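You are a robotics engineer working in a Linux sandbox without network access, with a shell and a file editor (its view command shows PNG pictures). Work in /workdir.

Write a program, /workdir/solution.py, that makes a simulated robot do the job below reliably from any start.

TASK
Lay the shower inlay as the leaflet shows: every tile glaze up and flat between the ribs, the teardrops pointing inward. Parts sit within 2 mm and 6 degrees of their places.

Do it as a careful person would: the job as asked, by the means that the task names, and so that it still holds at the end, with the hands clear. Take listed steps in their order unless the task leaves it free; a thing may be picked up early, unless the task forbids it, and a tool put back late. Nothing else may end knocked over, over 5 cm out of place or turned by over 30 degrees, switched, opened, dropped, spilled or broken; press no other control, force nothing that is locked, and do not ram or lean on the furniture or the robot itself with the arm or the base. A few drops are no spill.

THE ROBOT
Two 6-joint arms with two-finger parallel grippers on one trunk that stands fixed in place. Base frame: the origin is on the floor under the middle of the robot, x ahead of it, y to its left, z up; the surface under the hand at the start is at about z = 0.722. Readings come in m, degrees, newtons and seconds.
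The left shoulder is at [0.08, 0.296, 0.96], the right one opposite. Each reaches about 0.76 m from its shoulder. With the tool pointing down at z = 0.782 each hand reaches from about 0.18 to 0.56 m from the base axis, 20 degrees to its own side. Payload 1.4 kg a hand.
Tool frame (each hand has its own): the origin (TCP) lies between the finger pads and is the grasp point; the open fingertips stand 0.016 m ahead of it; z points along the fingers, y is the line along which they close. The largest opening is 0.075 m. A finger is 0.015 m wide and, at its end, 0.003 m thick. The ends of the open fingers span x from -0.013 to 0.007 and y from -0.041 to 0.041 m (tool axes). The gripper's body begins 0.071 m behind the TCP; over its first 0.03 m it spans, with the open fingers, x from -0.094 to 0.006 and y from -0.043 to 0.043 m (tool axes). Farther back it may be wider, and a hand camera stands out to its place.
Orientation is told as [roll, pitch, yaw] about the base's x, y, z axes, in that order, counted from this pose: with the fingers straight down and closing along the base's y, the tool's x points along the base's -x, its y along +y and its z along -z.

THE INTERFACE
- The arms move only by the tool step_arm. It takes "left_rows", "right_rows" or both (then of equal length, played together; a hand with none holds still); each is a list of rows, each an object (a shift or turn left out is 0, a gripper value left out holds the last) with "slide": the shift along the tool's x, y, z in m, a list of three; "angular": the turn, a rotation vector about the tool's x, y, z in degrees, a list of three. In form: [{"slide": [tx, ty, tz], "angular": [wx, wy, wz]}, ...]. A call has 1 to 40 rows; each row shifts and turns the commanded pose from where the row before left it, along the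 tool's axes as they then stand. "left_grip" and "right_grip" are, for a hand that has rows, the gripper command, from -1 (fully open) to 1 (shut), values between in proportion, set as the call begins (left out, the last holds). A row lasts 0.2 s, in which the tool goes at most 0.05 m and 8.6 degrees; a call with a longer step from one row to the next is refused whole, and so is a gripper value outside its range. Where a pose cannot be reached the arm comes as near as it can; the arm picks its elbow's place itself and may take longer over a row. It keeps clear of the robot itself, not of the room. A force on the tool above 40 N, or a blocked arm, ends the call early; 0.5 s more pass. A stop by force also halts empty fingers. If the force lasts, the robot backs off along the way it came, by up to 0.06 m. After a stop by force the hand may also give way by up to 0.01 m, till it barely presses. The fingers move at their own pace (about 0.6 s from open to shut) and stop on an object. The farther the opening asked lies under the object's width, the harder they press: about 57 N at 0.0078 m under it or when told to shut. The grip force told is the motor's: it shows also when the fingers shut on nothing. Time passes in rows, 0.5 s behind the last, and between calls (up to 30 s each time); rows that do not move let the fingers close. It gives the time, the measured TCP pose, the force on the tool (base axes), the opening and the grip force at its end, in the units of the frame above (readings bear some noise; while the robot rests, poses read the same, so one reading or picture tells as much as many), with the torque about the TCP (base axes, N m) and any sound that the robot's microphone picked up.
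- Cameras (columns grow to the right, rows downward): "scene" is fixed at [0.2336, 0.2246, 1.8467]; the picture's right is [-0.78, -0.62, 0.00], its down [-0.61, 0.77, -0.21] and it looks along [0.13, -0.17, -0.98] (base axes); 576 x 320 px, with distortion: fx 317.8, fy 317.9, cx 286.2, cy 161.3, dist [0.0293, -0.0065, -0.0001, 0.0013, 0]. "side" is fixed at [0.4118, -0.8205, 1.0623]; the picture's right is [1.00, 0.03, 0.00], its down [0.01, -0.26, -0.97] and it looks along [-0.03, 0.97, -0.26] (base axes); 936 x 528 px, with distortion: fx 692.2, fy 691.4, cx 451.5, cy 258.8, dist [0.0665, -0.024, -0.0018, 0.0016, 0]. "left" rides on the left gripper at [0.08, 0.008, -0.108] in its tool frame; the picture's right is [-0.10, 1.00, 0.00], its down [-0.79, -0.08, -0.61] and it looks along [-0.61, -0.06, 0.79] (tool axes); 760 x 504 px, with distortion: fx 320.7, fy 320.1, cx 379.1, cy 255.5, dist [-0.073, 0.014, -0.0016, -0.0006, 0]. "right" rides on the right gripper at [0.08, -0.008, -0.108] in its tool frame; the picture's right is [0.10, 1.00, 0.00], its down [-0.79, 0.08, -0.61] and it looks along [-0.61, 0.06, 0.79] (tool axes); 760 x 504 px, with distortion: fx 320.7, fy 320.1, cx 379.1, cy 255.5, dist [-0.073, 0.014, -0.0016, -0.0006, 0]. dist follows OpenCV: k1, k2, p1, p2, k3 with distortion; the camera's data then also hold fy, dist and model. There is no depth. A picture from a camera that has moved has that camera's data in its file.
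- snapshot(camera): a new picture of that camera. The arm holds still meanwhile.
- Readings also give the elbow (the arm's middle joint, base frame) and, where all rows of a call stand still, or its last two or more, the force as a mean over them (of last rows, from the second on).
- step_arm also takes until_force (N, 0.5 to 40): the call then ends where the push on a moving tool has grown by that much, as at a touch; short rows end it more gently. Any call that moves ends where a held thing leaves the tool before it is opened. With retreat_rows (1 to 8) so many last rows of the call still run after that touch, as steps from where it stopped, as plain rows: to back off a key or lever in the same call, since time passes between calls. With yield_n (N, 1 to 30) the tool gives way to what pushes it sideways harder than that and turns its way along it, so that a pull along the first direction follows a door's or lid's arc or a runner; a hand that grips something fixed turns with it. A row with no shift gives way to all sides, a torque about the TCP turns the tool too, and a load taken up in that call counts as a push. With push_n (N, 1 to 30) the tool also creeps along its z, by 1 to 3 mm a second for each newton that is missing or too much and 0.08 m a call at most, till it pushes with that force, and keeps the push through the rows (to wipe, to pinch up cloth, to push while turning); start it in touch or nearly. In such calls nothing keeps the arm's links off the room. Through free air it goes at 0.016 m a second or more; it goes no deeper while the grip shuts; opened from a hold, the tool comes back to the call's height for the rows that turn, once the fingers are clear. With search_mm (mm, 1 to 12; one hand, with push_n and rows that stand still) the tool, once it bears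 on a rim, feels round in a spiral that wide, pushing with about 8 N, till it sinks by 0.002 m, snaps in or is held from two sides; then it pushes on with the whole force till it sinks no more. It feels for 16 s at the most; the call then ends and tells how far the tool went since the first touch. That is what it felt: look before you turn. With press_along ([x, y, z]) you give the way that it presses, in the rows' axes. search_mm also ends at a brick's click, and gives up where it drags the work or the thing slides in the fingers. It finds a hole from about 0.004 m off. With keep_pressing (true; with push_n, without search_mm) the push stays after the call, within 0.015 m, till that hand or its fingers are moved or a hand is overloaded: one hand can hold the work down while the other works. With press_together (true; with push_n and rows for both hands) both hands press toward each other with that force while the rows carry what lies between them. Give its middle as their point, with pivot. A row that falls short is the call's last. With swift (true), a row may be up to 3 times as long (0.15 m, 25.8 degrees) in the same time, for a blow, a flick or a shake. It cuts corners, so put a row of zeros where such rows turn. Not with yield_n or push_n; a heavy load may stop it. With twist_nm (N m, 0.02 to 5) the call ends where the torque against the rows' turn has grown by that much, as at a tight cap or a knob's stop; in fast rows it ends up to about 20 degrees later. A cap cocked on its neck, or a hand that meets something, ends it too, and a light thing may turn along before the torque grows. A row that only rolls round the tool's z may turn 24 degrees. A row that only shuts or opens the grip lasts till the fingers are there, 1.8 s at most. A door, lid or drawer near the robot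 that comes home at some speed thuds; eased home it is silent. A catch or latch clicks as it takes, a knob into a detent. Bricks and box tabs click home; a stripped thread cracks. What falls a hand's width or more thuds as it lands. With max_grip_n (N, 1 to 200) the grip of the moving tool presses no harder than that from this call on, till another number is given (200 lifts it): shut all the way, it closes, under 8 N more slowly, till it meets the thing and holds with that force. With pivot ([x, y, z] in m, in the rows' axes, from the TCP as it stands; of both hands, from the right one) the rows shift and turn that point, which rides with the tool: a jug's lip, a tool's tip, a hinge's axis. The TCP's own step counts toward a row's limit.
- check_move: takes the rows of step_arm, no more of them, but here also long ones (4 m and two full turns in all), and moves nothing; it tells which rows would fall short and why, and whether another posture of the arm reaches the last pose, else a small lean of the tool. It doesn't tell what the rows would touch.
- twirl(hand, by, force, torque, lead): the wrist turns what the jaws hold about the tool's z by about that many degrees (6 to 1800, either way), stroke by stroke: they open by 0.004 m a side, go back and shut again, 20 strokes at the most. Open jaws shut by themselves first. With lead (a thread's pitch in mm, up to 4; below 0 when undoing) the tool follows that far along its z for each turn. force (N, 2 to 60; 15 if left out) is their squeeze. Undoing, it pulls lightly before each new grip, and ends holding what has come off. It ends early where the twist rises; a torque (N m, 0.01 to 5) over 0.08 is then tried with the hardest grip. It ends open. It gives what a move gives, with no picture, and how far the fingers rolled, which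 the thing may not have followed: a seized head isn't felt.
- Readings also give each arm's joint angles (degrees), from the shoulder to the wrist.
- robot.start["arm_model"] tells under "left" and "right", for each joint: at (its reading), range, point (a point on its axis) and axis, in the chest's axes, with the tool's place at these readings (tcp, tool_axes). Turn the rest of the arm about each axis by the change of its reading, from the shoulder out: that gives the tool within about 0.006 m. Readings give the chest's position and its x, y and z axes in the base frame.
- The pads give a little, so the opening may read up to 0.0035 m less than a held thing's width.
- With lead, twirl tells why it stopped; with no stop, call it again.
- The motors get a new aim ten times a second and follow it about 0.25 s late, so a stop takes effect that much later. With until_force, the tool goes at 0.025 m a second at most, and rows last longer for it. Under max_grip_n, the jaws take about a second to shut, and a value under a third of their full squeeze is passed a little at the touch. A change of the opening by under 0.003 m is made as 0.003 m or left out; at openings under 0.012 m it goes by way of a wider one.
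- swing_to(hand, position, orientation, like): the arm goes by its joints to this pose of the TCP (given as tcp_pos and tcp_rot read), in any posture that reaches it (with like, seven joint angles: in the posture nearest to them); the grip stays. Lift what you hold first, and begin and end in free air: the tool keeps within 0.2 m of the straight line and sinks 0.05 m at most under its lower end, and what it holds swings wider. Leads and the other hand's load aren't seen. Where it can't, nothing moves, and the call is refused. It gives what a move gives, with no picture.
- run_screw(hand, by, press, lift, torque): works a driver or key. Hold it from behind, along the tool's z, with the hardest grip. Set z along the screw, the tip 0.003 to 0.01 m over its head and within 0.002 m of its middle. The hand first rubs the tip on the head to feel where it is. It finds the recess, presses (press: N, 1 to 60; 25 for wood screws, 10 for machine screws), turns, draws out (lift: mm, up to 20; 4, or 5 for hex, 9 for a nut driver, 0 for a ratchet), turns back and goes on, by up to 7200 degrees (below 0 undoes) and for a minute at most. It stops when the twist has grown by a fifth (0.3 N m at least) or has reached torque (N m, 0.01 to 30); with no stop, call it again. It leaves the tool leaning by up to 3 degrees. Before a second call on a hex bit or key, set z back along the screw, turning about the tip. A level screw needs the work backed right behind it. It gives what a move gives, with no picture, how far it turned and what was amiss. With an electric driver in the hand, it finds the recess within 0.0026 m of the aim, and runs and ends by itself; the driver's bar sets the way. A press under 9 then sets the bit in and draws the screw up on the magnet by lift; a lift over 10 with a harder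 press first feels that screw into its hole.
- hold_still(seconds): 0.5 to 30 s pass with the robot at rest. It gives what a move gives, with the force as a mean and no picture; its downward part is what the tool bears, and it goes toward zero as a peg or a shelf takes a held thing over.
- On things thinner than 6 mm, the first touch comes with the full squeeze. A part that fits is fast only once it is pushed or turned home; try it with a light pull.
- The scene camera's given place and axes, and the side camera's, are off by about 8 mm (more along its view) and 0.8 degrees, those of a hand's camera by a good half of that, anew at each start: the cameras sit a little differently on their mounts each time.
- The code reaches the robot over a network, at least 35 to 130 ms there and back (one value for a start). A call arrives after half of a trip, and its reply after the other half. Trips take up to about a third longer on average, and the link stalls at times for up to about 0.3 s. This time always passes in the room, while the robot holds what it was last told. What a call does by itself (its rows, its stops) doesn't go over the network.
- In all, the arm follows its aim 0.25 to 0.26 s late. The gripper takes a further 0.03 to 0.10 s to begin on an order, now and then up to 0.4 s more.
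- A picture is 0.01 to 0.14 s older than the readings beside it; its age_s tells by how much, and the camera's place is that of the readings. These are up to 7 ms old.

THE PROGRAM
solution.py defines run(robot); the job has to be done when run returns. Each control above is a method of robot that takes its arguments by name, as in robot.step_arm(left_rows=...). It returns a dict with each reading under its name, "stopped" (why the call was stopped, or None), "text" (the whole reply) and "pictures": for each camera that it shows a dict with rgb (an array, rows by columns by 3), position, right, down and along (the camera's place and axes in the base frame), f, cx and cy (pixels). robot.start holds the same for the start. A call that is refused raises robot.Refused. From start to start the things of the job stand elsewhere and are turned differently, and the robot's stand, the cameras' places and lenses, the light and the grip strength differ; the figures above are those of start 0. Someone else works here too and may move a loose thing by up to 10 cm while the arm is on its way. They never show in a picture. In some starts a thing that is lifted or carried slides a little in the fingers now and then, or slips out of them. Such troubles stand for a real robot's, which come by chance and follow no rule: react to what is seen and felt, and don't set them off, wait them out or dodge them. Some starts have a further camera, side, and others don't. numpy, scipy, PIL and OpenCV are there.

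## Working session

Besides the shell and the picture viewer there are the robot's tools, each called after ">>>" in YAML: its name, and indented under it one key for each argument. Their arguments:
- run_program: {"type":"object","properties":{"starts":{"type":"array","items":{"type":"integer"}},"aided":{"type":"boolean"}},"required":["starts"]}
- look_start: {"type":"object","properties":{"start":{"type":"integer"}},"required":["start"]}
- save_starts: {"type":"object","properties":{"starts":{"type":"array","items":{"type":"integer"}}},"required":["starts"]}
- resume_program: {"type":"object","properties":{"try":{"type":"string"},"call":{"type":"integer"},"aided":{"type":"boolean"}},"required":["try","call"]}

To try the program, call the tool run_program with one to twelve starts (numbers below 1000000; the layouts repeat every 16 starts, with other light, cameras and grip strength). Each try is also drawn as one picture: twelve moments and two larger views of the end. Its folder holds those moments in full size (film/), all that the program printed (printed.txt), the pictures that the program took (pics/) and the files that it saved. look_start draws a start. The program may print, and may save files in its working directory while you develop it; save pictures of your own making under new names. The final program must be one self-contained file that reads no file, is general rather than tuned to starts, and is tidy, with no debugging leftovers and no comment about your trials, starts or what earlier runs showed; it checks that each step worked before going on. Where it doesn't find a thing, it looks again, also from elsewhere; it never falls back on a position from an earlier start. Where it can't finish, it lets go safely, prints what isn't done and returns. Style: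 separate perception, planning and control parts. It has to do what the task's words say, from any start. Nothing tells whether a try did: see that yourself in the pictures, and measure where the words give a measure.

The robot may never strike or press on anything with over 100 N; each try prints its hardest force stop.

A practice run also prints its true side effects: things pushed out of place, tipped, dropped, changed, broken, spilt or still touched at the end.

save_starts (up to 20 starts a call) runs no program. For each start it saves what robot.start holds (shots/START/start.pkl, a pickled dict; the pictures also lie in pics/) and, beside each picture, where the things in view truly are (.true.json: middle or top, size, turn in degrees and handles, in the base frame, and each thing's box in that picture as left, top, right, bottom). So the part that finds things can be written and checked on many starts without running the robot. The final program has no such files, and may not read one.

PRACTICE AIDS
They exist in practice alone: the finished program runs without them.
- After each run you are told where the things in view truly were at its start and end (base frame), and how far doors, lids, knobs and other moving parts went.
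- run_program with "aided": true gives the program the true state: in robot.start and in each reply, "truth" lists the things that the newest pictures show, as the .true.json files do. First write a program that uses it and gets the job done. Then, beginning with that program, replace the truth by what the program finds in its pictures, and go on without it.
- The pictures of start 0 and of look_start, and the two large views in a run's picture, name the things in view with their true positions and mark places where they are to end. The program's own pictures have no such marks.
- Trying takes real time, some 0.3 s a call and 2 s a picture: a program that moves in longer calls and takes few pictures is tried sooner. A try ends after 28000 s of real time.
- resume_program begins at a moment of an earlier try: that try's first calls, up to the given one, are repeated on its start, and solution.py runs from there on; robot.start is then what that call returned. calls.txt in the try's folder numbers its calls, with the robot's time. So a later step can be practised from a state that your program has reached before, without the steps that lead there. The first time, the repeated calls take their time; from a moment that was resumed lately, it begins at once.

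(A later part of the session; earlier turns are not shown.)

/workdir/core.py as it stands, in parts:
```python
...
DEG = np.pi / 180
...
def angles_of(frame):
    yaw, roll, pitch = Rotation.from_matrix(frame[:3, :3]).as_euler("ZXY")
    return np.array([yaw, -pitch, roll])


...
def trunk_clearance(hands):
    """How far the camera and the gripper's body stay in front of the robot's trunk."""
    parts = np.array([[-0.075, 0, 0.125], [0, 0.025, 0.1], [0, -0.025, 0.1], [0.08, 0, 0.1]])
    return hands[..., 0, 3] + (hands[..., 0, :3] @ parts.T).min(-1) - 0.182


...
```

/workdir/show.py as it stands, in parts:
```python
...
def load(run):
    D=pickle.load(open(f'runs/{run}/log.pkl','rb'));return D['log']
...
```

```bash
cd /workdir && cat src/80_skills.py src/90_job.py dev_common.py dev_e.py show.py build.py ed.py
```

```text
# ======================================================================================
# Control: taking, setting down and dragging tiles
# ======================================================================================

class Worker:
    """The skills of the two hands, each steered by its camera."""

    SQUEEZE = {"octagon": 25, "dot": 20, "strip": 45}
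    CRUISE = TABLE + 50 * MM

    def __init__(self, world, hands):
        self.world, self.hands = world, hands

    def park(self, hand):
        if not hand.parked:
            self.cross(hand, flat(0.33, hand.sign * 0.44, 0.90, hand.sign * 0.3))
            hand.parked = True

    def travel(self, hand, *stops, pace=0.035):
        for other in self.hands:
            if other is not hand:
                self.park(other)
        self.cross(hand, *stops, pace=pace)

    def cross(self, hand, *stops, pace=0.035):
        """Rise clear of the tiles, cross over and come down."""
        level = self.CRUISE + 0.015 * bool(hand.load and hand.load.shape == "strip")
        way = [hand.where(), *stops]
        way = [raised(where, max(level - where[2, 3], 0)) for where in way] + [stops[-1]]
        way = [end for start, end in zip([hand.where()] + way, way) if norm(twist_between(start, end)) > 2 * MM]
        if way and not hand.move(*way, pace=pace):
            raise Trouble(f"the {hand.side} hand did not get there")

    def approach(self, hand, tile, where):
        """Come above a pose given in the tile's frame, and find the tile there anew."""
        self.travel(hand, raised(tile.pose @ where, 45 * MM))
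        self.world.look(hand, search=True)
        found = self.world.nearest(tile, 12 * MM)
        if found is None or found.score < 0.55:
            self.world.lose(found or tile)
            raise Trouble("the tile is not where it was")
        turn = angles_of(invert(found.pose) @ tile.pose)[0]
        drift = wrap(turn, 2 * np.pi / SYMMETRY[tile.shape])
        if abs(turn if tile.kind == "blue" else drift) > 10 * DEG:
            raise Trouble("the tile has turned")
        found.pose = found.pose @ flat(0, 0, 0, turn - drift)
        return found

    def close_in(self, hand, tile, where, tolerance):
        """Bring the hand to a pose given in the tile's frame, picture by picture."""
        for attempt in range(6):
            view = self.world.look(hand)
            if tile.score < 0.45:
                raise Trouble("the tile is not where it was")
            error = twist_between(view.hand, tile.pose @ where)
            slack = 1 + 0.15 * attempt
            if (norm(error[3:5]) < tolerance * slack and abs(error[5]) < 1.0 * MM * slack
                    and norm(error[:3]) < 1.8 * DEG * slack or attempt == 5 or hand.blocked()):
                return
            hand.adjust(error * (1 if norm(error[3:]) > 3 * MM else 0.7), rest=1)

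    def take(self, plan):
        hand = plan.hand
        hand.set_opening(plan.opening)
        tile = self.approach(hand, plan.tile, plan.grasp)
        grasp = tile.pose @ plan.grasp
        hand.move(raised(grasp, tile.top() - grasp[2, 3] + 6 * MM), pace=0.02)
        self.close_in(hand, tile, plan.grasp, 1.8 * MM)
        hand.set_opening(0, max_grip_n=self.SQUEEZE[tile.shape])
        if not hand.holds(tile):
            if hand.opening() < 3 * MM and tile.shape == "dot":
                self.world.mirages.append(tile.middle())
            hand.set_opening(plan.opening)
            self.world.lose(tile)
            raise Trouble("the fingers missed the tile")
        self.world.loose.remove(tile)
        hand.load, hand.grip = tile, settled_grip(hand.where(), tile, plan.grasp)
        tile.in_hand, tile.spread, hand.grip_seen = True, None, False

    def watch_load(self, hand):
        """Look at the tile in the fingers; True if the hand's pose is known from the picture."""
        view = self.world.look(hand)
        if not hand.holds(hand.load):
            raise Trouble("the tile has left the fingers")
        return view.sure

    def steer(self, hand, stage, by_sight):
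        """Bring the held tile to a stage of its way down, picture by picture."""
        for attempt in range(11):
            change = stage.correction(hand.load.pose, 1 + 0.06 * attempt)
            if change is None or attempt == 10 or hand.blocked():
                return change is None
            where = hand.load.pose @ invert(hand.grip)
            hand.adjust(twist_between(where, change @ where), rest=1)
            if not self.watch_load(hand) and by_sight:
                return False

    def set_down(self, plan):
        hand, tile, by_sight = plan.hand, plan.hand.load, plan.slot is not None
        stages = descent(hand, plan, self.world)
        inward = (self.world.tray.pose - hand.where())[:2, 3]
        detour = [shift(*0.7 * inward) @ hand.where()] * int(tile.shape == "strip" and inward[0] < -0.12)
        self.travel(hand, *detour, raised(stages[0].pose, 10 * MM) @ invert(hand.grip), pace=0.025)
        if not ((self.watch_load(hand) or not by_sight)
                and all(self.steer(hand, stage, by_sight) for stage in stages)):
            hand.move(raised(hand.where(), 14 * MM), pace=0.01)
            raise Trouble("the tile did not come to its place")
        self.open_and_rise(hand)

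    def open_and_rise(self, hand):
        """Let go, and draw the fingers back, upward and along their pads."""
        hand.set_opening(hand.load.width + RELEASE)
        hand.load, where = None, hand.where()
        back = unit(np.array([0, 0, 1]) - where[2, 1] * where[:3, 1])
        hand.move(shift(*35 * MM * back) @ where, pace=0.015)

    def let_go(self, hand):
        """After a mishap: lower whatever is still held till it touches, and come clear."""
        if hand.load:
            if hand.opening() > 5 * MM:
                hand.adjust(np.r_[0, 0, 0, 0, 0, TABLE - hand.where()[2, 3]], until_force=8)
            self.world.dropped.add(hand.load.kind)
            self.world.suspect(apply(hand.where(), hand.grip[:3, 3]), 0.05, 5)
            self.open_and_rise(hand)

    def drag(self, plan):
        hand = plan.hand
        hand.set_opening(0, max_grip_n=10)
        where = invert(plan.tile.pose) @ plan.contact
        tile = self.approach(hand, plan.tile, where)
        hover = invert(tile.pose) @ raised(tile.pose @ where, 4 * MM)
        hand.move(raised(tile.pose @ hover, 4 * MM), pace=0.02)
        self.close_in(hand, tile, hover, 1.2 * MM)
        gap = (hand.where() - tile.pose @ where)[2, 3]
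        hand.glide([0, 0, -gap - plan.press])
        hand.glide([*(plan.way + 8 * MM * unit(plan.way)), 0])
        hand.glide([*-6 * MM * unit(plan.way) * (tile.shape == "strip"), plan.press + 8 * MM])
        hand.move(raised(hand.where(), 30 * MM), pace=0.015)
        return tile


# ======================================================================================
# The job
# ======================================================================================

class Job:
    """Works through the leaflet, one checked action at a time."""

    ACTIONS = 90

    def __init__(self, robot):
        self.hands = [Hand(robot, side) for side in ("left", "right")]
        self.world = World()
        self.planner = Planner(self.world, self.hands)
        self.worker = Worker(self.world, self.hands)
        self.actions = 0

    def prepare(self):
        """Measure each camera's seat on its hand, and each arm's errors against the tray."""
        for hand in self.hands:
            self.worker.park(hand)
            views = []
            for opening in (WIDEST, 28 * MM):
                hand.set_opening(opening)
                views.append(hand.view())
            hand.mount, _ = find_mount(views)
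            hand.set_opening(0, max_grip_n=10)
        for hand in self.hands:
            self.find_tray(hand)
            for yaw, lean in ((-100, 0), (0, 15)):
                centre = self.world.tray.pose[:3, 3]
                self.worker.travel(hand, viewpoint(hand, centre, 0.2, hand.sign * yaw * DEG, lean * DEG))
                self.world.look(hand, search=True)

    def find_tray(self, hand):
        known = [] if self.world.tray is None else [self.world.tray.pose[:2, 3]] * 2
        points = known + [(0.44, 0.05), (0.44, 0.2), (0.44, -0.12), (0.55, 0.05), (0.33, 0.05)]
        for point, yaw in zip(points, itertools.cycle((-60, -20, -85))):
            self.worker.travel(hand, viewpoint(hand, np.r_[point, FLOOR], 0.3, hand.sign * yaw * DEG))
            if self.world.find_tray(hand):
                return
        raise Trouble("the tray was not found")

    def search(self, looks):
        """Look round, each time from elsewhere, till every tile is accounted for."""
        for _ in range(looks):
            if not self.world.missing():
                return
            hand, where = self.planner.lookout()
            self.worker.travel(hand, where)
            self.world.look(hand, search=True)

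    def carry(self, plan):
        """Take a tile and set it down; if it will not go where it should, put it aside."""
        hand = plan.hand
        self.worker.take(plan)
        for attempt in range(5):
            try:
                self.worker.set_down(plan)
                return plan
            except Trouble:
                if attempt == 4 or not hand.load or not hand.holds(hand.load):
                    raise
            if attempt >= 2:
                plan = min((self.planner.aside(hand), plan), key=lambda plan: not np.isfinite(plan.cost))

    def act(self, plan):
        if isinstance(plan, Drag):
            tile = self.worker.drag(plan)
            tile.pose = plan.end.pose
            self.world.lose(tile)
        else:
            plan = self.carry(plan)
        if plan.slot:
            plan.slot.nudges = (plan.slot.nudges + 1) * isinstance(plan, Drag)
            self.check(plan.hand, plan.slot)
        else:
            self.world.suspect(plan.end.middle(), 0.05, 2)
            self.world.look(plan.hand, search=True)

    def check(self, hand, slot):
        """See whether a tile sits in its slot, from a second side too unless that is plain."""
        world, place = self.world, self.world.place_of(slot)
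        slot.filled = False
        poses, found, edges = seatings(slot.kind, place, world.bodies()), 0, 1e-9
        for turn in (None, 100, -100):
            if turn:
                yaw = angles_of(hand.where())[0] + turn * DEG
                self.worker.travel(hand, viewpoint(hand, place[:3, 3], 0.19, yaw))
            view = world.look(hand)
            scores, seen = score_poses(view, slot.kind, poses, world.bodies()) * view.on_tray
            found, edges = found + scores * seen, edges + seen
            scores = found / edges
            if scores[0] > max(0.6, scores[1:].max() + (0.08 if turn is None else 0)):
                break
        best = np.argmax(scores + 0.05 * (np.arange(len(scores)) == 0))
        tile = Tile(slot.kind, poses[best])
        turn = drop_heading(view, tile) if slot.kind == "blue" else None
        if scores[best] < 0.4:
            world.dropped.add(slot.kind)
            world.suspect(place[:3, 3], 0.05, 5)
        elif best or turn:
            world.loose.append(tile.twin(tile.pose @ flat(0, 0, 0, turn or 0.0)))
        else:
            slot.filled = True

    def complete(self, step):
        failures = 0
        while failures < 8 and self.actions < self.ACTIONS and not all(slot.filled for slot in step):
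            self.actions += 1
            self.planner.whim = 0.7 * failures
            try:
                self.search(6)
                plan = self.planner.choose([slot for slot in step if not slot.filled])
                if not np.isfinite(plan.cost):
                    raise Trouble("no tile can be had")
                self.act(plan)
                failures = 0
            except Trouble:
                failures += 1
                for hand in self.hands:
                    self.worker.let_go(hand)

    def work(self):
        self.prepare()
        self.search(24)
        for step in self.world.steps:
            self.complete(step)
        for hand in self.hands:
            self.worker.park(hand)


import pickle,time,traceback
LOG=[]
np.set_printoptions(suppress=True,linewidth=200,precision=2)
U=np.r_[[57.3]*3,[1e3]*3]
OUT=[]
def P(*a):
    if not OUT: OUT.append(open('log.txt','w'))
    print(*a,file=OUT[0],flush=True)
def ang(T): return angles_of(T)/DEG
def rec(t): return (t.kind,t.pose,t.score,t.fallen)
_look=World.look
def look(self,hand,search=False):
    w0=hand.where();loose0=[rec(t) for t in self.loose];g0=hand.grip;t0=hand.reply['t'];dropped=set(self.dropped)
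    v=_look(self,hand,search)
    n=len(LOG)
    LOG.append(dict(side=hand.side,rgb=cv2.imencode('.jpg',v.rgb,[cv2.IMWRITE_JPEG_QUALITY,97,cv2.IMWRITE_JPEG_SAMPLING_FACTOR,cv2.IMWRITE_JPEG_SAMPLING_FACTOR_444])[1],hand=v.hand,start=w0,cov=v.covariance,mount=v.mount,opening=v.opening,tray=self.tray.pose,f=v.focal[0],fy=v.focal[1],cx=v.centre[0],cy=v.centre[1],dist=v.distortion,
       loose=[rec(t) for t in self.loose],loose0=loose0,filled=[s.filled for s in self.slots],grip0=g0,load=hand.load and rec(hand.load),extra=[],dropped=dropped,reading=hand.calibration.reading))
    s=f'  #{n} {hand.side[0]} sure{int(v.sure)}{int(v.on_tray)} s{v.surprise:.0f}{" WAITED" if hand.reply["t"]!=t0 else ""} d{twist_between(w0,v.hand)*U} z{(v.hand[2,3]-TABLE)/MM:.1f} e{hand.arm.joints(hand.calibration.reading)[2]/DEG:.0f}'
    if hand.load:
        g=invert(v.hand)@hand.load.pose;s+=f' load {hand.load.score:.2f}/{hand.load.seen} g{g[:3,3]/MM}{ang(g)} w{hand.opening()/MM:.1f}'
    if search: s+=f' loose {len(self.loose)} missing {self.missing() or ""}'
    P(s);return v
World.look=look
_play=Hand._play
def play(self,aims,**o):
    ok=_play(self,aims,**o)
    if not ok: P('  !! play',self.side,self.reply['stopped'],self.reply['text'][:300].replace('\n',' | '))
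    return ok
Hand._play=play
_adj=Hand.adjust
def adj(self,tw,*a,**k):
    ok=_adj(self,tw,*a,**k);P('    adjust',tw*U,'lag',twist_between(self.aim,self.reading())[3:]/MM,'F',np.array(self._read('force')));return ok
Hand.adjust=adj
def save(robot): pickle.dump(dict(log=LOG,truth=robot.start.get('truth')),open('log.pkl','wb'))
_choose=Planner.choose
def choose(self,slots):
    t0=time.process_time();p=_choose(self,slots);dt=time.process_time()-t0
    if not np.isfinite(p.cost): P('NO PLAN',[str(s) for s in slots],[(t.kind,t.pose[:2,3]) for t in self.world.loose if t.kind in [s.kind for s in slots]],f'{dt:.1f}s')
    elif isinstance(p,Drag): P('PLAN drag',p.tile.kind+'!'*p.tile.fallen,p.hand.side,f'{p.cost:.2f}',p.tile.pose[:3,3]/MM,ang(p.tile.pose),'spot',apply(invert(p.tile.pose),p.contact[:3,3])/MM,'att',ang(p.contact),'way',p.way/MM,p.slot,f'{dt:.1f}s t',p.hand.reply['t'])
    else: P('PLAN take',p.tile.kind+'!'*p.tile.fallen,p.hand.side,f'{p.cost:.2f}',p.tile.pose[:3,3]/MM,ang(p.tile.pose),'grasp',ang(p.grasp),(p.grasp[:3,3]/MM).round(1),round(p.opening/MM,1),p.slot or p.goal[:2,3]/MM,f'{dt:.1f}s t',p.hand.reply['t'])
    return p
Planner.choose=choose
def _init(self,*a):
    Exception.__init__(self,*a);P('TROUBLE',*a)
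Trouble.__init__=_init
_steer=Worker.steer
def steer(self,hand,stage,*a):
    ok=_steer(self,hand,stage,*a);e=invert(stage.pose@stage.point)@hand.load.pose@stage.point
    P('  steer',ok,'z',round(((stage.pose@stage.point)[2,3]-FLOOR)/MM,1),'err',e[:3,3]/MM,ang(e));return ok
Worker.steer=steer
_take=Worker.take
def take(self,plan):
    _take(self,plan);h=plan.hand;P('  took',round(h.opening()/MM,1),h._read('finger_force'),'grip',h.grip[:3,3]/MM,ang(h.grip))
Worker.take=take
_sp=score_poses
def score_poses(*a):
    r=_sp(*a);P('    seat',r[0],r[1][0]);return r
_check=Job.check
def check(self,hand,slot):
    n=len(LOG);_check(self,hand,slot);P('CHECK',slot,self.world.slots.index(slot),'filled' if slot.filled else 'NOT FILLED',n,len(LOG)-n)
Job.check=check
_search=Job.search
def search(self,looks):
    _search(self,looks)
    if looks>20: report(self.world)
Job.search=search
def report(W):
    for t in W.loose: P('LOOSE',t.kind,*(t.pose[:2,3]).round(4),round(ang(t.pose)[0],1),round(t.range,2))
    P('TRAY',*W.tray.pose[:2,3].round(4),round(ang(W.tray.pose)[0],2),'missing',W.missing(),'looks',len(LOG))
def run(robot):
    try: run2(robot)
    except Exception: P(traceback.format_exc())
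    P('END cpu',round(time.process_time()),'looks',len(LOG))
    save(robot)
def run2(robot):
    J=Job(robot);W=J.world;K=J.worker
    try: J.work()
    finally: P('EMPTY',[str(s) for s in W.empty()])
from core import *
import pickle,sys
np.set_printoptions(suppress=True,linewidth=200,precision=2)
U=np.r_[[57.3]*3,[1e3]*3]
def load(run):
    D=pickle.load(open(f'runs/{run}/log.pkl','rb'));return D['log']
def mkview(e):
    e=dict(e);e['rgb']=cv2.imdecode(e['rgb'],1);return View(e,e['hand'],e['cov'],e['mount'],e['opening'])
def outline(im,v,kind,T,col,k=1,o0=(0,0)):
    t=Tile(kind,T);o=tile_outline(t.shape);n=20
    o=np.concatenate([np.linspace(a,b,n) for a,b in zip(o,np.roll(o,-1,0))])
    p=v.pixels_of(apply(T,np.c_[o,np.full(len(o),t.height)]))
    cv2.polylines(im,[np.round(((p-o0+.5)*k-.5)*16).astype(np.int32)],True,col,1,cv2.LINE_AA,4)
def panel(e,n,crop=None,k=1,draw=True):
    v=mkview(e);x0,y0,w,h=crop or (0,0,760,504)
    im=cv2.resize(v.rgb[y0:y0+h,x0:x0+w],None,fx=k,fy=k,interpolation=cv2.INTER_CUBIC if k>1 else cv2.INTER_AREA)
    if draw:
        for kind,T,sc,*_ in e['loose']:
            if share_in_view(v,Tile(kind,T))>.1: outline(im,v,kind,T,(255,0,255) if sc>.6 else (0,255,255),k,(x0,y0))
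        for kind,T,sc,*_ in e['extra']+([e['load']] if e['load'] else []): outline(im,v,kind,T,(255,0,0),k,(x0,y0))
    cv2.putText(im,str(n),(4,18),0,.6,(255,255,0),2);return im
if __name__=='__main__':
    L=load(sys.argv[1]);ns=[int(x) for x in sys.argv[2].split(',')];mode=sys.argv[3] if len(sys.argv)>3 else 'f'
    crop,k,c={'f':(None,.66,3),'c':((230,0,300,340),1.25,4),'z':((280,130,200,200),2,4),'F':(None,1,2)}[mode[0]]
    ims=[panel(L[n],n,crop,k,'n' not in mode) for n in ns];c=min(c,len(ims))
    while len(ims)%c: ims.append(ims[0]*0)
    cv2.imwrite('tmp/v.png',np.vstack([np.hstack(ims[i:i+c]) for i in range(0,len(ims),c)])[...,::-1])
import glob,sys
parts=sorted(glob.glob('/workdir/src/[0-9]*.py'))
code=''.join(open(p).read() for p in parts).rstrip()+'\n'
open('/workdir/core.py','w').write(code)
for extra in sys.argv[1:]:
    if extra!='final': code+='\n\n'+open(extra).read()
if len(sys.argv)>1: open('/workdir/solution.py','w').write(code)
if len(sys.argv)>1:
    import runpy
    print('run' in runpy.run_path('/workdir/solution.py'),len(code.split('\n')),'lines')
def sub(path,a,b):
    path='/workdir/src/'+path
    s=open(path).read(); assert s.count(a)==1,(path,a,s.count(a)); open(path,'w').write(s.replace(a,b))
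def cut(path,a,b,new):
    """replace from a (inclusive) up to b (exclusive)"""
    path='/workdir/src/'+path
    s=open(path).read(); assert s.count(a)==1,(path,a,s.count(a)); i=s.index(a); j=len(s) if b is None else s.index(b,i+1)
    open(path,'w').write(s[:i]+new+s[j:])
```

```bash
cd /workdir && grep -nE "PLAN|TROUBLE|CHECK|!!|Trace|EMPTY|END" runs/017_start6/log.txt | cut -c1-210 | head -90
```

```text
37:PLAN take green left 6.02 [699.83 292.94 722.  ] [-1.36 -0.    0.  ] grasp [-0. 20.  0.] [-91.7   0.    9.5] 27.2 green tile at (94, 0) mm in the tray 7.6s t 152.7
64:CHECK green tile at (94, 0) mm in the tray 0 filled 25 2
65:PLAN drag green right 6.71 [ 720.94 -147.82  722.  ] [-98.11  -0.     0.  ] spot [-0.73 12.03 17.74] att [102.67   0.   -40.  ] way [-77.94 -45.  ] None 6.3s t 136.2
78:PLAN take green right 2.70 [ 637.91 -255.66  722.  ] [85.46 -0.    0.  ] grasp [ -0.   5. -15.] [-64.3  -0.5   7.5] 27.2 green tile at (-94, 0) mm in the tray 0.1s t 235.8
80:TROUBLE the tile is not where it was
87:NO PLAN ['green tile at (-94, 0) mm in the tray'] [] 0.0s
88:TROUBLE no tile can be had
95:NO PLAN ['green tile at (-94, 0) mm in the tray'] [] 0.0s
96:TROUBLE no tile can be had
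102:PLAN take green right 3.81 [ 645.13 -171.81  722.  ] [-94.27  -0.     0.  ] grasp [180.  10. -15.] [48.2  0.5  7.5] 27.2 green tile at (-94, 0) mm in the tray 0.1s t 401.2
148:TROUBLE the tile did not come to its place
168:TROUBLE the tile did not come to its place
188:TROUBLE the tile did not come to its place
195:PLAN take green right 1.87 [ 509.29 -322.28  722.  ] [-45.08  -0.     0.  ] grasp [-0.  5.  0.] [-64.3   0.    9.5] 27.2 green tile at (-94, 0) mm in the tray 0.1s t 498.9
224:TROUBLE the tile did not come to its place
246:TROUBLE the tile did not come to its place
278:CHECK green tile at (-94, 0) mm in the tray 1 filled 127 2
279:PLAN take red left 0.41 [404.32 435.6  722.  ] [ 8.9 -0.   0. ] grasp [ 90. -10.   0.] [-0.  -5.6  5. ] 67.0 red tile at (0, 28) mm in the tray 0.1s t 391.1
294:CHECK red tile at (0, 28) mm in the tray 2 filled 135 1
295:PLAN take red right 2.01 [ 566.42 -140.84  722.  ] [-11.36  -0.     0.  ] grasp [45. 30.  0.] [-0.3 -0.3  5. ] 67.0 red tile at (0, -28) mm in the tray 0.0s t 588.8
318:CHECK red tile at (0, -28) mm in the tray 3 filled 146 1
319:PLAN take white left 0.46 [503.77 322.32 722.  ] [-5.2 -0.   0. ] grasp [ 90. -10.   0.] [-0.  -5.6  5. ] 67.0 white tile at (0, 86) mm in the tray 0.2s t 616.8
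324:TROUBLE the tile is not where it was
325:PLAN take white left 0.84 [392.45 -25.45 722.  ] [33.27 -0.    0.  ] grasp [-0.  5.  0.] [-3.3  0.   5. ] 67.0 white tile at (0, 86) mm in the tray 0.2s t 660.3
331:  !! play left stopped in row 6 (left hand): the held thing left the tool; the commanded pose is now the measured one t: 674.3 | left_tcp_pos: [0.3963, -0.032, 0.7888] | left_tcp_rot: [4.1, -4.8, 33.3] | le
332:TROUBLE the left hand did not get there
333:  !! play left stopped in row 13 (left hand): the force on the tool changed by as much as was asked; the commanded pose now lies on the row's line, as far along as the tool got t: 677.7 | left_tcp_pos: [0.3
336:PLAN take white left 1.07 [504.   322.89 722.  ] [-4.94 -0.    0.  ] grasp [-90. -15.   0.] [0.  6.2 5. ] 67.0 white tile at (0, 86) mm in the tray 0.2s t 687.6
355:CHECK white tile at (0, 86) mm in the tray 4 filled 162 1
356:PLAN take white left 0.51 [391.46 -24.67 722.  ] [-10.77  -0.     0.  ] grasp [-135.  -15.    0.] [4.4 4.4 5. ] 67.0 white tile at (0, -86) mm in the tray 0.2s t 712.0
359:TROUBLE the tile is not where it was
360:PLAN take white left 0.74 [391.42 -24.47 722.  ] [-10.97  -0.     0.  ] grasp [-135.  -15.    0.] [4.4 4.4 5. ] 67.0 white tile at (0, -86) mm in the tray 0.2s t 719.3
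363:TROUBLE the tile is not where it was
364:PLAN take white left 0.79 [391.39 -24.46 722.  ] [-11.11  -0.     0.  ] grasp [-0.  5.  0.] [-3.3  0.   5. ] 67.0 white tile at (-57, -28) mm in the tray 0.2s t 724.4
379:CHECK white tile at (-57, -28) mm in the tray 9 filled 173 1
380:PLAN take white left 1.10 [509.54 452.32 722.  ] [-9.47 -0.    0.  ] grasp [-0. 15.  0.] [-1.8  0.   5. ] 67.0 white tile at (57, 28) mm in the tray 0.1s t 750.1
397:CHECK white tile at (57, 28) mm in the tray 6 filled 181 1
398:PLAN take white right 1.41 [514.62 -45.74 722.  ] [28.2 -0.   0. ] grasp [-0. 20.  0.] [-1.3  0.   5. ] 67.0 white tile at (0, -86) mm in the tray 0.1s t 652.6
410:  !! play right stopped in row 16 (right hand): the held thing left the tool; the commanded pose is now the measured one t: 800.2 | left_tcp_pos: [0.3262, 0.4168, 0.9166] | left_tcp_rot: [2.0, 4.3, 17.6] | 
411:TROUBLE the right hand did not get there
412:  !! play right stopped in row 8 (right hand): the force on the tool changed by as much as was asked; the commanded pose now lies on the row's line, as far along as the tool got t: 802.3 | left_tcp_pos: [0.
420:PLAN take white right 2.82 [617.28 -51.78 722.  ] [ 0.71 -0.    0.  ] grasp [45. 30.  0.] [-0.3 -0.3  5. ] 67.0 white tile at (-57, 28) mm in the tray 0.1s t 813.0
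437:CHECK white tile at (-57, 28) mm in the tray 8 filled 201 1
444:PLAN take white left 2.80 [676.78 393.02 722.  ] [ 9.35 -0.    0.  ] grasp [-0. 35.  0.] [0. 0. 5.] 67.0 white tile at (57, -28) mm in the tray 0.0s t 931.1
450:  !! play left stopped in row 7 (left hand): the held thing left the tool; the commanded pose is now the measured one t: 961.2 | left_tcp_pos: [0.67, 0.3676, 0.7804] | left_tcp_rot: [2.6, -31.9, 9.5] | left
451:TROUBLE the left hand did not get there
452:  !! play left stopped in row 13 (left hand): the force on the tool changed by as much as was asked; the commanded pose now lies on the row's line, as far along as the tool got t: 964.5 | left_tcp_pos: [0.6
460:PLAN take white left 3.34 [677.64 401.39 722.  ] [ 7.83 -0.    0.  ] grasp [-0. 35.  0.] [0. 0. 5.] 67.0 white tile at (57, -28) mm in the tray 0.0s t 1015.9
475:CHECK white tile at (57, -28) mm in the tray 7 filled 223 1
482:NO PLAN ['white tile at (0, -86) mm in the tray'] [] 0.0s
483:TROUBLE no tile can be had
490:NO PLAN ['white tile at (0, -86) mm in the tray'] [] 0.0s
491:TROUBLE no tile can be had
498:NO PLAN ['white tile at (0, -86) mm in the tray'] [] 0.0s
499:TROUBLE no tile can be had
506:NO PLAN ['white tile at (0, -86) mm in the tray'] [] 0.0s
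507:TROUBLE no tile can be had
514:NO PLAN ['white tile at (0, -86) mm in the tray'] [] 0.0s
515:TROUBLE no tile can be had
522:NO PLAN ['white tile at (0, -86) mm in the tray'] [] 0.0s
523:TROUBLE no tile can be had
530:NO PLAN ['white tile at (0, -86) mm in the tray'] [] 0.0s
531:TROUBLE no tile can be had
538:NO PLAN ['white tile at (0, -86) mm in the tray'] [] 0.0s
539:TROUBLE no tile can be had
544:  !! play right stopped in row 38 (right hand): the force on the tool passed its limit at 40 N (the readings are from after the stop); the commanded pose is now the measured one t: 1525.4 | left_tcp_pos: [0
545:TROUBLE the right hand did not get there
552:PLAN take blue left 0.93 [404.14 349.67 722.  ] [-54.18  -0.     0.  ] grasp [-0. -5.  0.] [-5.  0.  5.] 67.0 blue tile at (-57, 86) mm in the tray 0.1s t 1581.7
569:CHECK blue tile at (-57, 86) mm in the tray 12 filled 288 2
576:PLAN take blue right 1.18 [ 485.34 -148.31  722.  ] [-97.29  -0.     0.  ] grasp [90.  5.  0.] [-0.  -3.3  5. ] 67.0 blue tile at (-57, -86) mm in the tray 0.1s t 1667.4
593:CHECK blue tile at (-57, -86) mm in the tray 13 filled 303 1
596:  !! play right stopped in row 27 (right hand): the force on the tool passed its limit at 40 N (the readings are from after the stop); the commanded pose is now the measured one t: 1718.5 | left_tcp_pos: [0
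597:TROUBLE the right hand did not get there
604:PLAN take blue left 1.63 [579.38 433.37 722.  ] [-175.02   -0.      0.  ] grasp [180.  15.   0.] [ 1.8 -0.   5. ] 67.0 blue tile at (57, 86) mm in the tray 0.1s t 1774.5
619:CHECK blue tile at (57, 86) mm in the tray 10 filled 318 1
626:PLAN take blue left 1.81 [ 408.26 -116.59  722.  ] [165.2  -0.    0. ] grasp [180.  25.   0.] [ 0.8 -0.   5. ] 67.0 blue tile at (57, -86) mm in the tray 0.0s t 1846.1
647:TROUBLE the tile did not come to its place
671:TROUBLE the tile did not come to its place
691:TROUBLE the tile did not come to its place
703:PLAN take blue left 1.70 [511.97 -24.99 722.  ] [134.71  -0.     0.  ] grasp [180.  25.   0.] [ 0.8 -0.   5. ] 67.0 blue tile at (57, -86) mm in the tray 0.0s t 1959.1
724:TROUBLE the tile did not come to its place
742:TROUBLE the tile did not come to its place
756:TROUBLE the tile did not come to its place
768:PLAN take blue left 1.68 [511.09 -24.03 722.  ] [134.77  -0.     0.  ] grasp [180.  25.   0.] [ 0.8 -0.   5. ] 67.0 blue tile at (57, -86) mm in the tray 0.0s t 2050.3
789:TROUBLE the tile did not come to its place
803:TROUBLE the tile did not come to its place
817:TROUBLE the tile did not come to its place
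829:PLAN take blue left 1.68 [510.11 -23.48 722.  ] [135.11  -0.     0.  ] grasp [180.  25.   0.] [ 0.8 -0.   5. ] 67.0 blue tile at (57, -86) mm in the tray 0.0s t 2147.6
854:TROUBLE the tile did not come to its place
868:TROUBLE the tile did not come to its place
```

```bash
cd /workdir && ls runs/017_start6 && cat runs/017_start6/printed.txt | head -20; ls runs | tail -30
```

```text
calls.txt
film
film.png
log.pkl
log.txt
pics
printed.txt
solution.py
007_start5
007_start6
007_start7
008_start0
008_start2
009_start2
010_start14
010_start2
010_start5
010_start8
011_start2
011_start5
011_start8
012_start1
012_start10
012_start13
012_start6
012_start8
013_start6
014_start6
015_start6
016_start13
016_start6
016_start8
017_start0
017_start1
017_start11
017_start3
017_start6
017_start9
```

```bash
cd /workdir && sed -n '325,335p;398,420p;540,552p;594,600p' runs/017_start6/log.txt | cut -c1-420; grep -n "40 N" -B2 -A2 runs/017_start6/calls.txt | cut -c1-300 | head -40
```

```text
PLAN take white left 0.84 [392.45 -25.45 722.  ] [33.27 -0.    0.  ] grasp [-0.  5.  0.] [-3.3  0.   5. ] 67.0 white tile at (0, 86) mm in the tray 0.2s t 660.3
  #150 l sure11 s3 d[-0.02 -0.05 -0.04  0.47  0.76  0.26] z51.4 e43 loose 16 missing 
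  #151 l sure11 s1 d[ 0.03  0.04 -0.16 -0.6  -0.22  0.06] z18.3 e45
    adjust [  0.33  -0.2    0.52   4.01   1.26 -13.28] lag [-2.79 -1.23  2.05] F [-1.1  0.7  0.4]
  #152 l sure11 s1 d[-0.06  0.08 -0.17 -1.07 -0.77 -0.07] z4.7 e44
  took 53.1 25.4 grip [ 2.42  0.   -4.77] [-0.  -5.1  0. ]
  !! play left stopped in row 6 (left hand): the held thing left the tool; the commanded pose is now the measured one t: 674.3 | left_tcp_pos: [0.3963, -0.032, 0.7888] | left_tcp_rot: [4.1, -4.8, 33.3] | left_force: [-2.0, 0.8, -0.6] | left_torque: [0.01, 0.02, 0.0] | left_gripper_width: 0.033 | left_finger_force: 0.0 | left_joint angles: [41.5, 60.4, 0.0, 56.8, 65.5, 95.7, 75.1] | left_elbow: [0.2469, 0.135, 1.09] |
TROUBLE the left hand did not get there
  !! play left stopped in row 13 (left hand): the force on the tool changed by as much as was asked; the commanded pose now lies on the row's line, as far along as the tool got t: 677.7 | left_tcp_pos: [0.3961, -0.0336, 0.7485] | left_tcp_rot: [3.8, -4.8, 33.2] | left_force: [-0.2, 1.0, 2.6] | left_torque: [-0.05, 0.01, 0.0] | left_gripper_width: 0.0003 | left_finger_force: 0.0 | left_joint angles: [41.6, 63.9, 0.0, 
    adjust [  0.    0.    0.    0.    0.  -49.7] lag [0. 0. 0.] F [-0.2  1.   2.6]
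  #153 l sure10 s1 d[-0.14 -0.13  0.02  1.19 -0.45  0.74] z154.5 e33 loose 16 missing 
PLAN take white right 1.41 [514.62 -45.74 722.  ] [28.2 -0.   0. ] grasp [-0. 20.  0.] [-1.3  0.   5. ] 67.0 white tile at (0, -86) mm in the tray 0.1s t 652.6
  #182 r sure11 s2 d[ 0.08  0.   -0.16 -0.37  0.19  0.16] z48.0 e60 loose 14 missing 
  #183 r sure11 s1 d[-0.02  0.07 -0.06 -0.38  0.2   0.08] z14.3 e62
    adjust [ 0.19 -0.2   0.31  1.38 -2.32 -9.32] lag [-2.13  2.41 -1.94] F [-1.8 -0.1  1. ]
  #184 r sure11 s8 d[-0.09  0.13  0.26 -1.33  1.78  0.05] z5.0 e63
    adjust [ 0.31 -0.44 -0.25  2.38 -1.9  -0.02] lag [-2.51  2.09 -3.41] F [0.1 0.5 0.2]
  #185 r sure11 s3 d[-0.    0.07  0.21 -0.92  0.7  -0.2 ] z3.0 e63
    adjust [-0.03 -0.08 -0.02  0.56  0.1   1.39] lag [-2.45  2.   -4.29] F [-0.3  0.3  0. ]
  #186 r sure11 s1 d[0.06 0.04 0.09 0.03 0.16 0.08] z3.4 e63
    adjust [-0.06 -0.02  0.17 -0.1   0.2   1.12] lag [-1.93  2.32 -4.51] F [-0.2  0.2  0.1]
  #187 r sure11 s1 d[ 0.01  0.02 -0.    0.17 -0.16  0.02] z4.2 e63
  took 53.1 26.6 grip [-0.83  0.   -6.02] [  0.   -20.16  -0.  ]
  !! play right stopped in row 16 (right hand): the held thing left the tool; the commanded pose is now the measured one t: 800.2 | left_tcp_pos: [0.3262, 0.4168, 0.9166] | left_tcp_rot: [2.0, 4.3, 17.6] | left_force: [0.8, 0.8, -0.2] | left_torque: [0.0, -0.03, 0.01] | left_gripper_width: 0.0589 | left_finger_force: 0.0 | left_joint angles: [-21.8, 19.0, 0.0, 97.8, 67.4, 92.3, -4.2] | left_elbow: [0.1581, 0.339, 1.2
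TROUBLE the right hand did not get there
  !! play right stopped in row 8 (right hand): the force on the tool changed by as much as was asked; the commanded pose now lies on the row's line, as far along as the tool got t: 802.3 | left_tcp_pos: [0.3262, 0.4167, 0.9165] | left_tcp_rot: [2.0, 4.3, 17.5] | left_force: [1.7, 0.8, 0.2] | left_torque: [-0.02, 0.01, -0.01] | left_gripper_width: 0.0589 | left_finger_force: 0.0 | left_joint angles: [-21.7, 19.0, 0.0,
    adjust [  0.     0.     0.     0.     0.   -46.62] lag [0. 0. 0.] F [-2.  -1.4  0.3]
  #188 l sure11 s1 d[-0.03 -0.15 -0.08  1.12 -0.8   0.25] z152.7 e45 loose 13 missing {'white'}
  #189 l sure11 s1 d[-0.05 -0.08 -0.14  0.88 -1.13  0.23] z152.6 e33 loose 13 missing {'white'}
  #190 l sure11 s2 d[ 0.05  0.03 -0.17 -0.97 -1.11  0.45] z156.8 e37 loose 12 missing {'white'}
  #191 l sure11 s1 d[-0.19  0.02 -0.06  0.65 -0.82 -0.08] z152.7 e22 loose 12 missing {'white'}
  #192 l sure11 s4 d[-0.18 -0.08 -0.15  0.96 -2.57  0.25] z145.0 e40 loose 12 missing {'white'}
  #193 l sure11 s1 d[-0.05 -0.06 -0.18  0.7  -1.27 -0.14] z151.0 e47 loose 12 missing {'white'}
PLAN take white right 2.82 [617.28 -51.78 722.  ] [ 0.71 -0.    0.  ] grasp [45. 30.  0.] [-0.3 -0.3  5. ] 67.0 white tile at (-57, 28) mm in the tray 0.1s t 813.0
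  #272 r sure11 s2 d[-0.14 -0.02 -0.12 -0.4  -0.65  0.49] z92.3 e32 loose 11 missing {'white'}
  #273 l sure10 s0 d[ 0.09  0.03  0.05 -0.95 -0.06 -0.75] z105.1 e31 loose 11 missing {'white'}
  #274 r sure11 s1 d[ 0.08 -0.04 -0.1   1.16  0.06  0.33] z144.0 e63 loose 11 missing {'white'}
  #275 r sure11 s2 d[ 0.13 -0.06  0.23  0.48  0.61  0.28] z140.8 e111 loose 11 missing {'white'}
  !! play right stopped in row 38 (right hand): the force on the tool passed its limit at 40 N (the readings are from after the stop); the commanded pose is now the measured one t: 1525.4 | left_tcp_pos: [0.3257, 0.4162, 0.9191] | left_tcp_rot: [1.6, 4.8, 17.7] | left_force: [1.0, 0.1, 0.1] | left_mean force: [0.69, 0.28, -0.06] | left_torque: [-0.02, -0.01, 0.02] | left_gripper_width: 0.0592 | left_finger_force: 0.1
TROUBLE the right hand did not get there
  #276 r sure00 s0 WAITED d[ 0.04  0.11  0.07 -0.68  0.56 -1.1 ] z142.4 e31 loose 11 missing {'white'}
  #277 l sure11 s2 d[ 0.02 -0.22  0.02  0.7   0.14 -0.09] z159.2 e81 loose 11 missing {'white'}
  #278 r sure00 s0 WAITED d[ 0.02 -0.07 -0.03  0.62  0.15  0.3 ] z147.1 e68 loose 11 missing {'white'}
  #279 r sure00 s0 WAITED d[-0.03 -0.1   0.09  0.67  0.7   0.2 ] z123.0 e26 loose 11 missing {'white'}
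  #280 r sure11 s21 d[ 0.23  0.38 -0.19 -2.13 -1.83 -2.17] z112.7 e21 loose 11 missing {'white'}
  #281 l sure00 s0 WAITED d[-0.01 -0.01  0.1  -1.05 -0.53 -0.14] z106.2 e30 loose 11 missing {'white'}
PLAN take blue left 0.93 [404.14 349.67 722.  ] [-54.18  -0.     0.  ] grasp [-0. -5.  0.] [-5.  0.  5.] 67.0 blue tile at (-57, 86) mm in the tray 0.1s t 1581.7
  #304 r sure00 s0 WAITED d[ 0.05 -0.01  0.06 -0.25  0.16 -0.24] z110.2 e26 loose 9 missing {'white'}
  #305 r sure11 s2 d[ 0.08 -0.02 -0.04 -0.05  0.01  0.45] z126.3 e32 loose 9 missing {'white'}
  !! play right stopped in row 27 (right hand): the force on the tool passed its limit at 40 N (the readings are from after the stop); the commanded pose is now the measured one t: 1718.5 | left_tcp_pos: [0.3261, 0.416, 0.92] | left_tcp_rot: [1.5, 5.0, 17.7] | left_force: [-0.3, 0.3, 0.3] | left_mean force: [0.48, 0.0, -0.08] | left_torque: [-0.01, 0.02, 0.0] | left_gripper_width: 0.0595 | left_finger_force: 0.1 | le
TROUBLE the right hand did not get there
  #306 l sure11 s3 d[ 0.01  0.06  0.27 -1.12  0.49 -0.08] z159.4 e26 loose 8 missing {'white'}
  #307 l sure11 s1 d[-0.08  0.08  0.08 -0.76  0.41 -0.08] z157.1 e26 loose 8 missing {'white'}
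  #308 l sure11 s4 d[-0.21  0.18 -0.19 -0.43 -2.3  -0.83] z155.9 e20 loose 8 missing {'white'}
```

View /workdir/runs/017_start6/film.png

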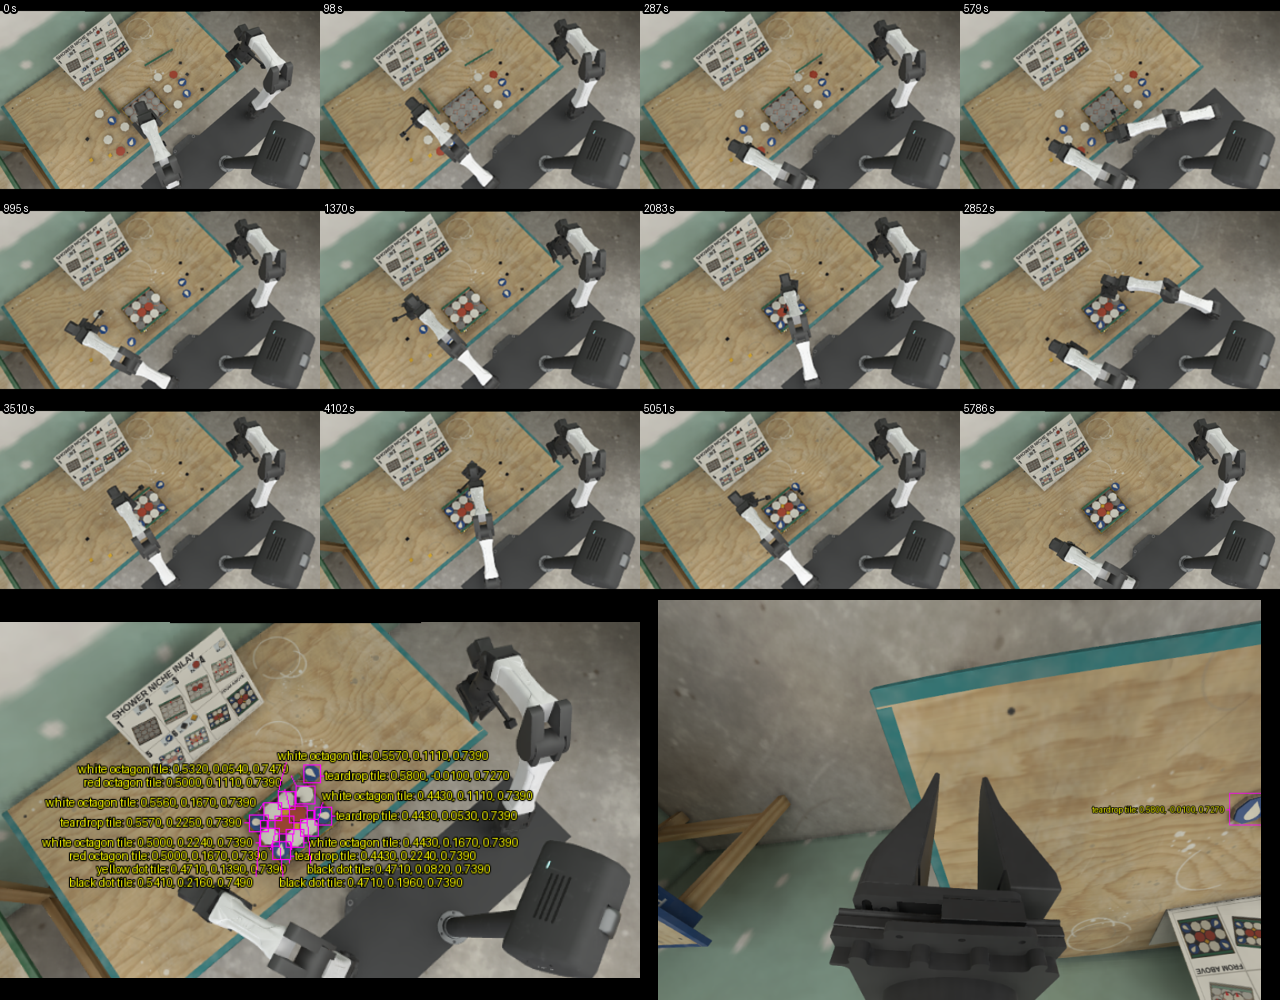

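```bash
cd /workdir && grep -nE "^ *[0-9]+.*(152[0-9]\.|171[0-9]\.)" runs/017_start6/calls.txt | cut -c1-260 | head; sed -n 1,3p runs/017_start6/calls.txt | cut -c1-300; cat > z4.py <<'E'
from show import *
L=load('017_start6')
for n in (274,275,276,304,305,306):
    e=L[n];print(n,e['side'],e['hand'][:3,3],angles_of(e['hand'])/DEG,'cam',(e['hand']@e['mount'])[:3,3],'trunk',trunk_clearance(e['hand']), 'tray',e['tray'][:3,3])
E
python z4.py; grep -h "40 N" runs/*/log.txt | cut -c1-100 | wc -l;  grep -l "40 N" runs/*/log.txt
```

```text
716:716 1525.4 s step_arm
798:798 1712.0 s step_arm
799:799 1712.2 s snapshot
800:800 1718.5 s step_arm
1 3.6 s step_arm
2 4.5 s step_arm
3 4.6 s snapshot
274 right [ 0.35 -0.07  0.87] [  3.25 -10.08   0.29] cam [ 0.3  -0.08  1.01] trunk 0.11867211539263561 tray [0.5  0.16 0.73]
275 right [ 0.24 -0.26  0.86] [-22.47 -10.49  -9.72] cam [ 0.2  -0.22  1.01] trunk 0.021447485409783973 tray [0.5  0.16 0.73]
276 right [ 0.69 -0.37  0.86] [-103.7   -10.68   30.8 ] cam [ 0.62 -0.3   0.99] trunk 0.4357635364526565 tray [0.5  0.16 0.73]
304 right [ 0.7  -0.55  0.83] [ 10.54  41.24 -30.02] cam [ 0.55 -0.56  0.88] trunk 0.38031958817328765 tray [0.5  0.16 0.73]
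305 right [ 0.71 -0.11  0.85] [ 64.31  31.21 -30.67] cam [ 0.62 -0.22  0.92] trunk 0.4382203493292614 tray [0.5  0.16 0.73]
306 left [0.54 0.29 0.88] [52.07 -0.7  -9.81] cam [0.48 0.25 1.  ] trunk 0.2979457150174201 tray [0.5  0.16 0.73]
10
runs/007_start6/log.txt
runs/012_start6/log.txt
runs/012_start8/log.txt
runs/017_start6/log.txt
```

```bash
cd /workdir && python show.py 017_start6 275,276,305,304,188,189 f
```

```text
(no output)
```

View /workdir/tmp/v.png

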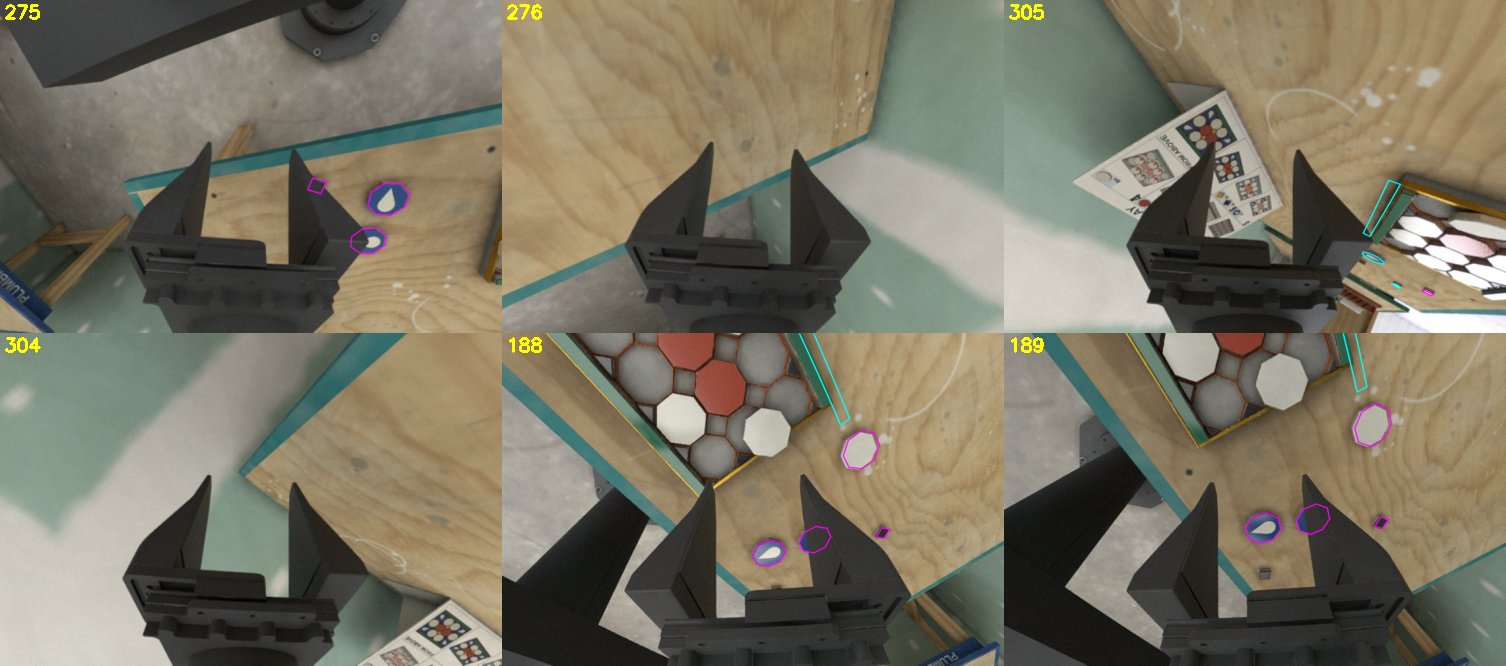

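```bash
cd /workdir && for d in runs/01*; do [ -f $d/log.txt ] && echo "$d takes $(grep -c '  took' $d/log.txt) slips: $(grep -E 'held thing left|left the fingers' $d/log.txt | sed -E 's/.*(row [0-9]+).*/\1/' | cut -c1-40| tr '\n' ';') moved: $(grep -c 'not where' $d/log.txt)"; done; grep -n "held thing left" -B12 runs/017_start[069]/log.txt | grep -E "PLAN|held" | cut -c1-150
```

```text
runs/011_start2 takes 2 slips:  moved: 0
runs/011_start5 takes 2 slips:  moved: 0
runs/011_start8 takes 1 slips:  moved: 1
runs/012_start1 takes 2 slips:  moved: 0
runs/012_start10 takes 2 slips:  moved: 1
runs/012_start13 takes 2 slips: row 24; moved: 8
runs/012_start6 takes 2 slips:  moved: 3
runs/012_start8 takes 2 slips:  moved: 0
runs/016_start13 takes 0 slips:  moved: 0
runs/016_start6 takes 0 slips:  moved: 0
runs/016_start8 takes 0 slips:  moved: 0
runs/017_start0 takes 23 slips: row 5; moved: 3
runs/017_start1 takes 22 slips:  moved: 3
runs/017_start11 takes 22 slips:  moved: 2
runs/017_start3 takes 20 slips:  moved: 12
runs/017_start6 takes 41 slips: row 6;row 16;row 7;row 7; moved: 8
runs/017_start9 takes 23 slips: row 5;row 6; moved: 0
runs/017_start0/log.txt-432-PLAN take white right 0.51 [488.02 -40.32 722.  ] [ 0.52 -0.    0.  ] grasp [135. -10.   0.] [ 4. -4.  5.] 67.0 white tile
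runs/017_start0/log.txt:438:  !! play right stopped in row 5 (right hand): the held thing left the tool; the commanded pose is now the measured one t:
runs/017_start6/log.txt-319-PLAN take white left 0.46 [503.77 322.32 722.  ] [-5.2 -0.   0. ] grasp [ 90. -10.   0.] [-0.  -5.6  5. ] 67.0 white tile 
runs/017_start6/log.txt-325-PLAN take white left 0.84 [392.45 -25.45 722.  ] [33.27 -0.    0.  ] grasp [-0.  5.  0.] [-3.3  0.   5. ] 67.0 white tile 
runs/017_start6/log.txt:331:  !! play left stopped in row 6 (left hand): the held thing left the tool; the commanded pose is now the measured one t: 6
runs/017_start6/log.txt-398-PLAN take white right 1.41 [514.62 -45.74 722.  ] [28.2 -0.   0. ] grasp [-0. 20.  0.] [-1.3  0.   5. ] 67.0 white tile at
runs/017_start6/log.txt:410:  !! play right stopped in row 16 (right hand): the held thing left the tool; the commanded pose is now the measured one t
runs/017_start6/log.txt-444-PLAN take white left 2.80 [676.78 393.02 722.  ] [ 9.35 -0.    0.  ] grasp [-0. 35.  0.] [0. 0. 5.] 67.0 white tile at (57
runs/017_start6/log.txt:450:  !! play left stopped in row 7 (left hand): the held thing left the tool; the commanded pose is now the measured one t: 9
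runs/017_start6/log.txt-953-PLAN take blue left 1.68 [512.01 -24.03 722.  ] [134.75  -0.     0.  ] grasp [180.  25.   0.] [ 0.8 -0.   5. ] 67.0 blue t
runs/017_start6/log.txt:961:  !! play left stopped in row 7 (left hand): the held thing left the tool; the commanded pose is now the measured one t: 2
runs/017_start9/log.txt-40-PLAN take green right 0.56 [ 516.1  -231.53  722.  ] [89.33 -0.    0.  ] grasp [-0. -5.  0.] [-51.3   0.    9.5] 27.2 green
runs/017_start9/log.txt:46:  !! play right stopped in row 5 (right hand): the held thing left the tool; the commanded pose is now the measured one t: 
runs/017_start9/log.txt-323-PLAN take white left 0.34 [318.36 237.41 722.  ] [19.23 -0.    0.  ] grasp [ -0. -10.   0.] [-5.6  0.   5. ] 67.0 white ti
runs/017_start9/log.txt:329:  !! play left stopped in row 6 (left hand): the held thing left the tool; the commanded pose is now the measured one t: 5
```

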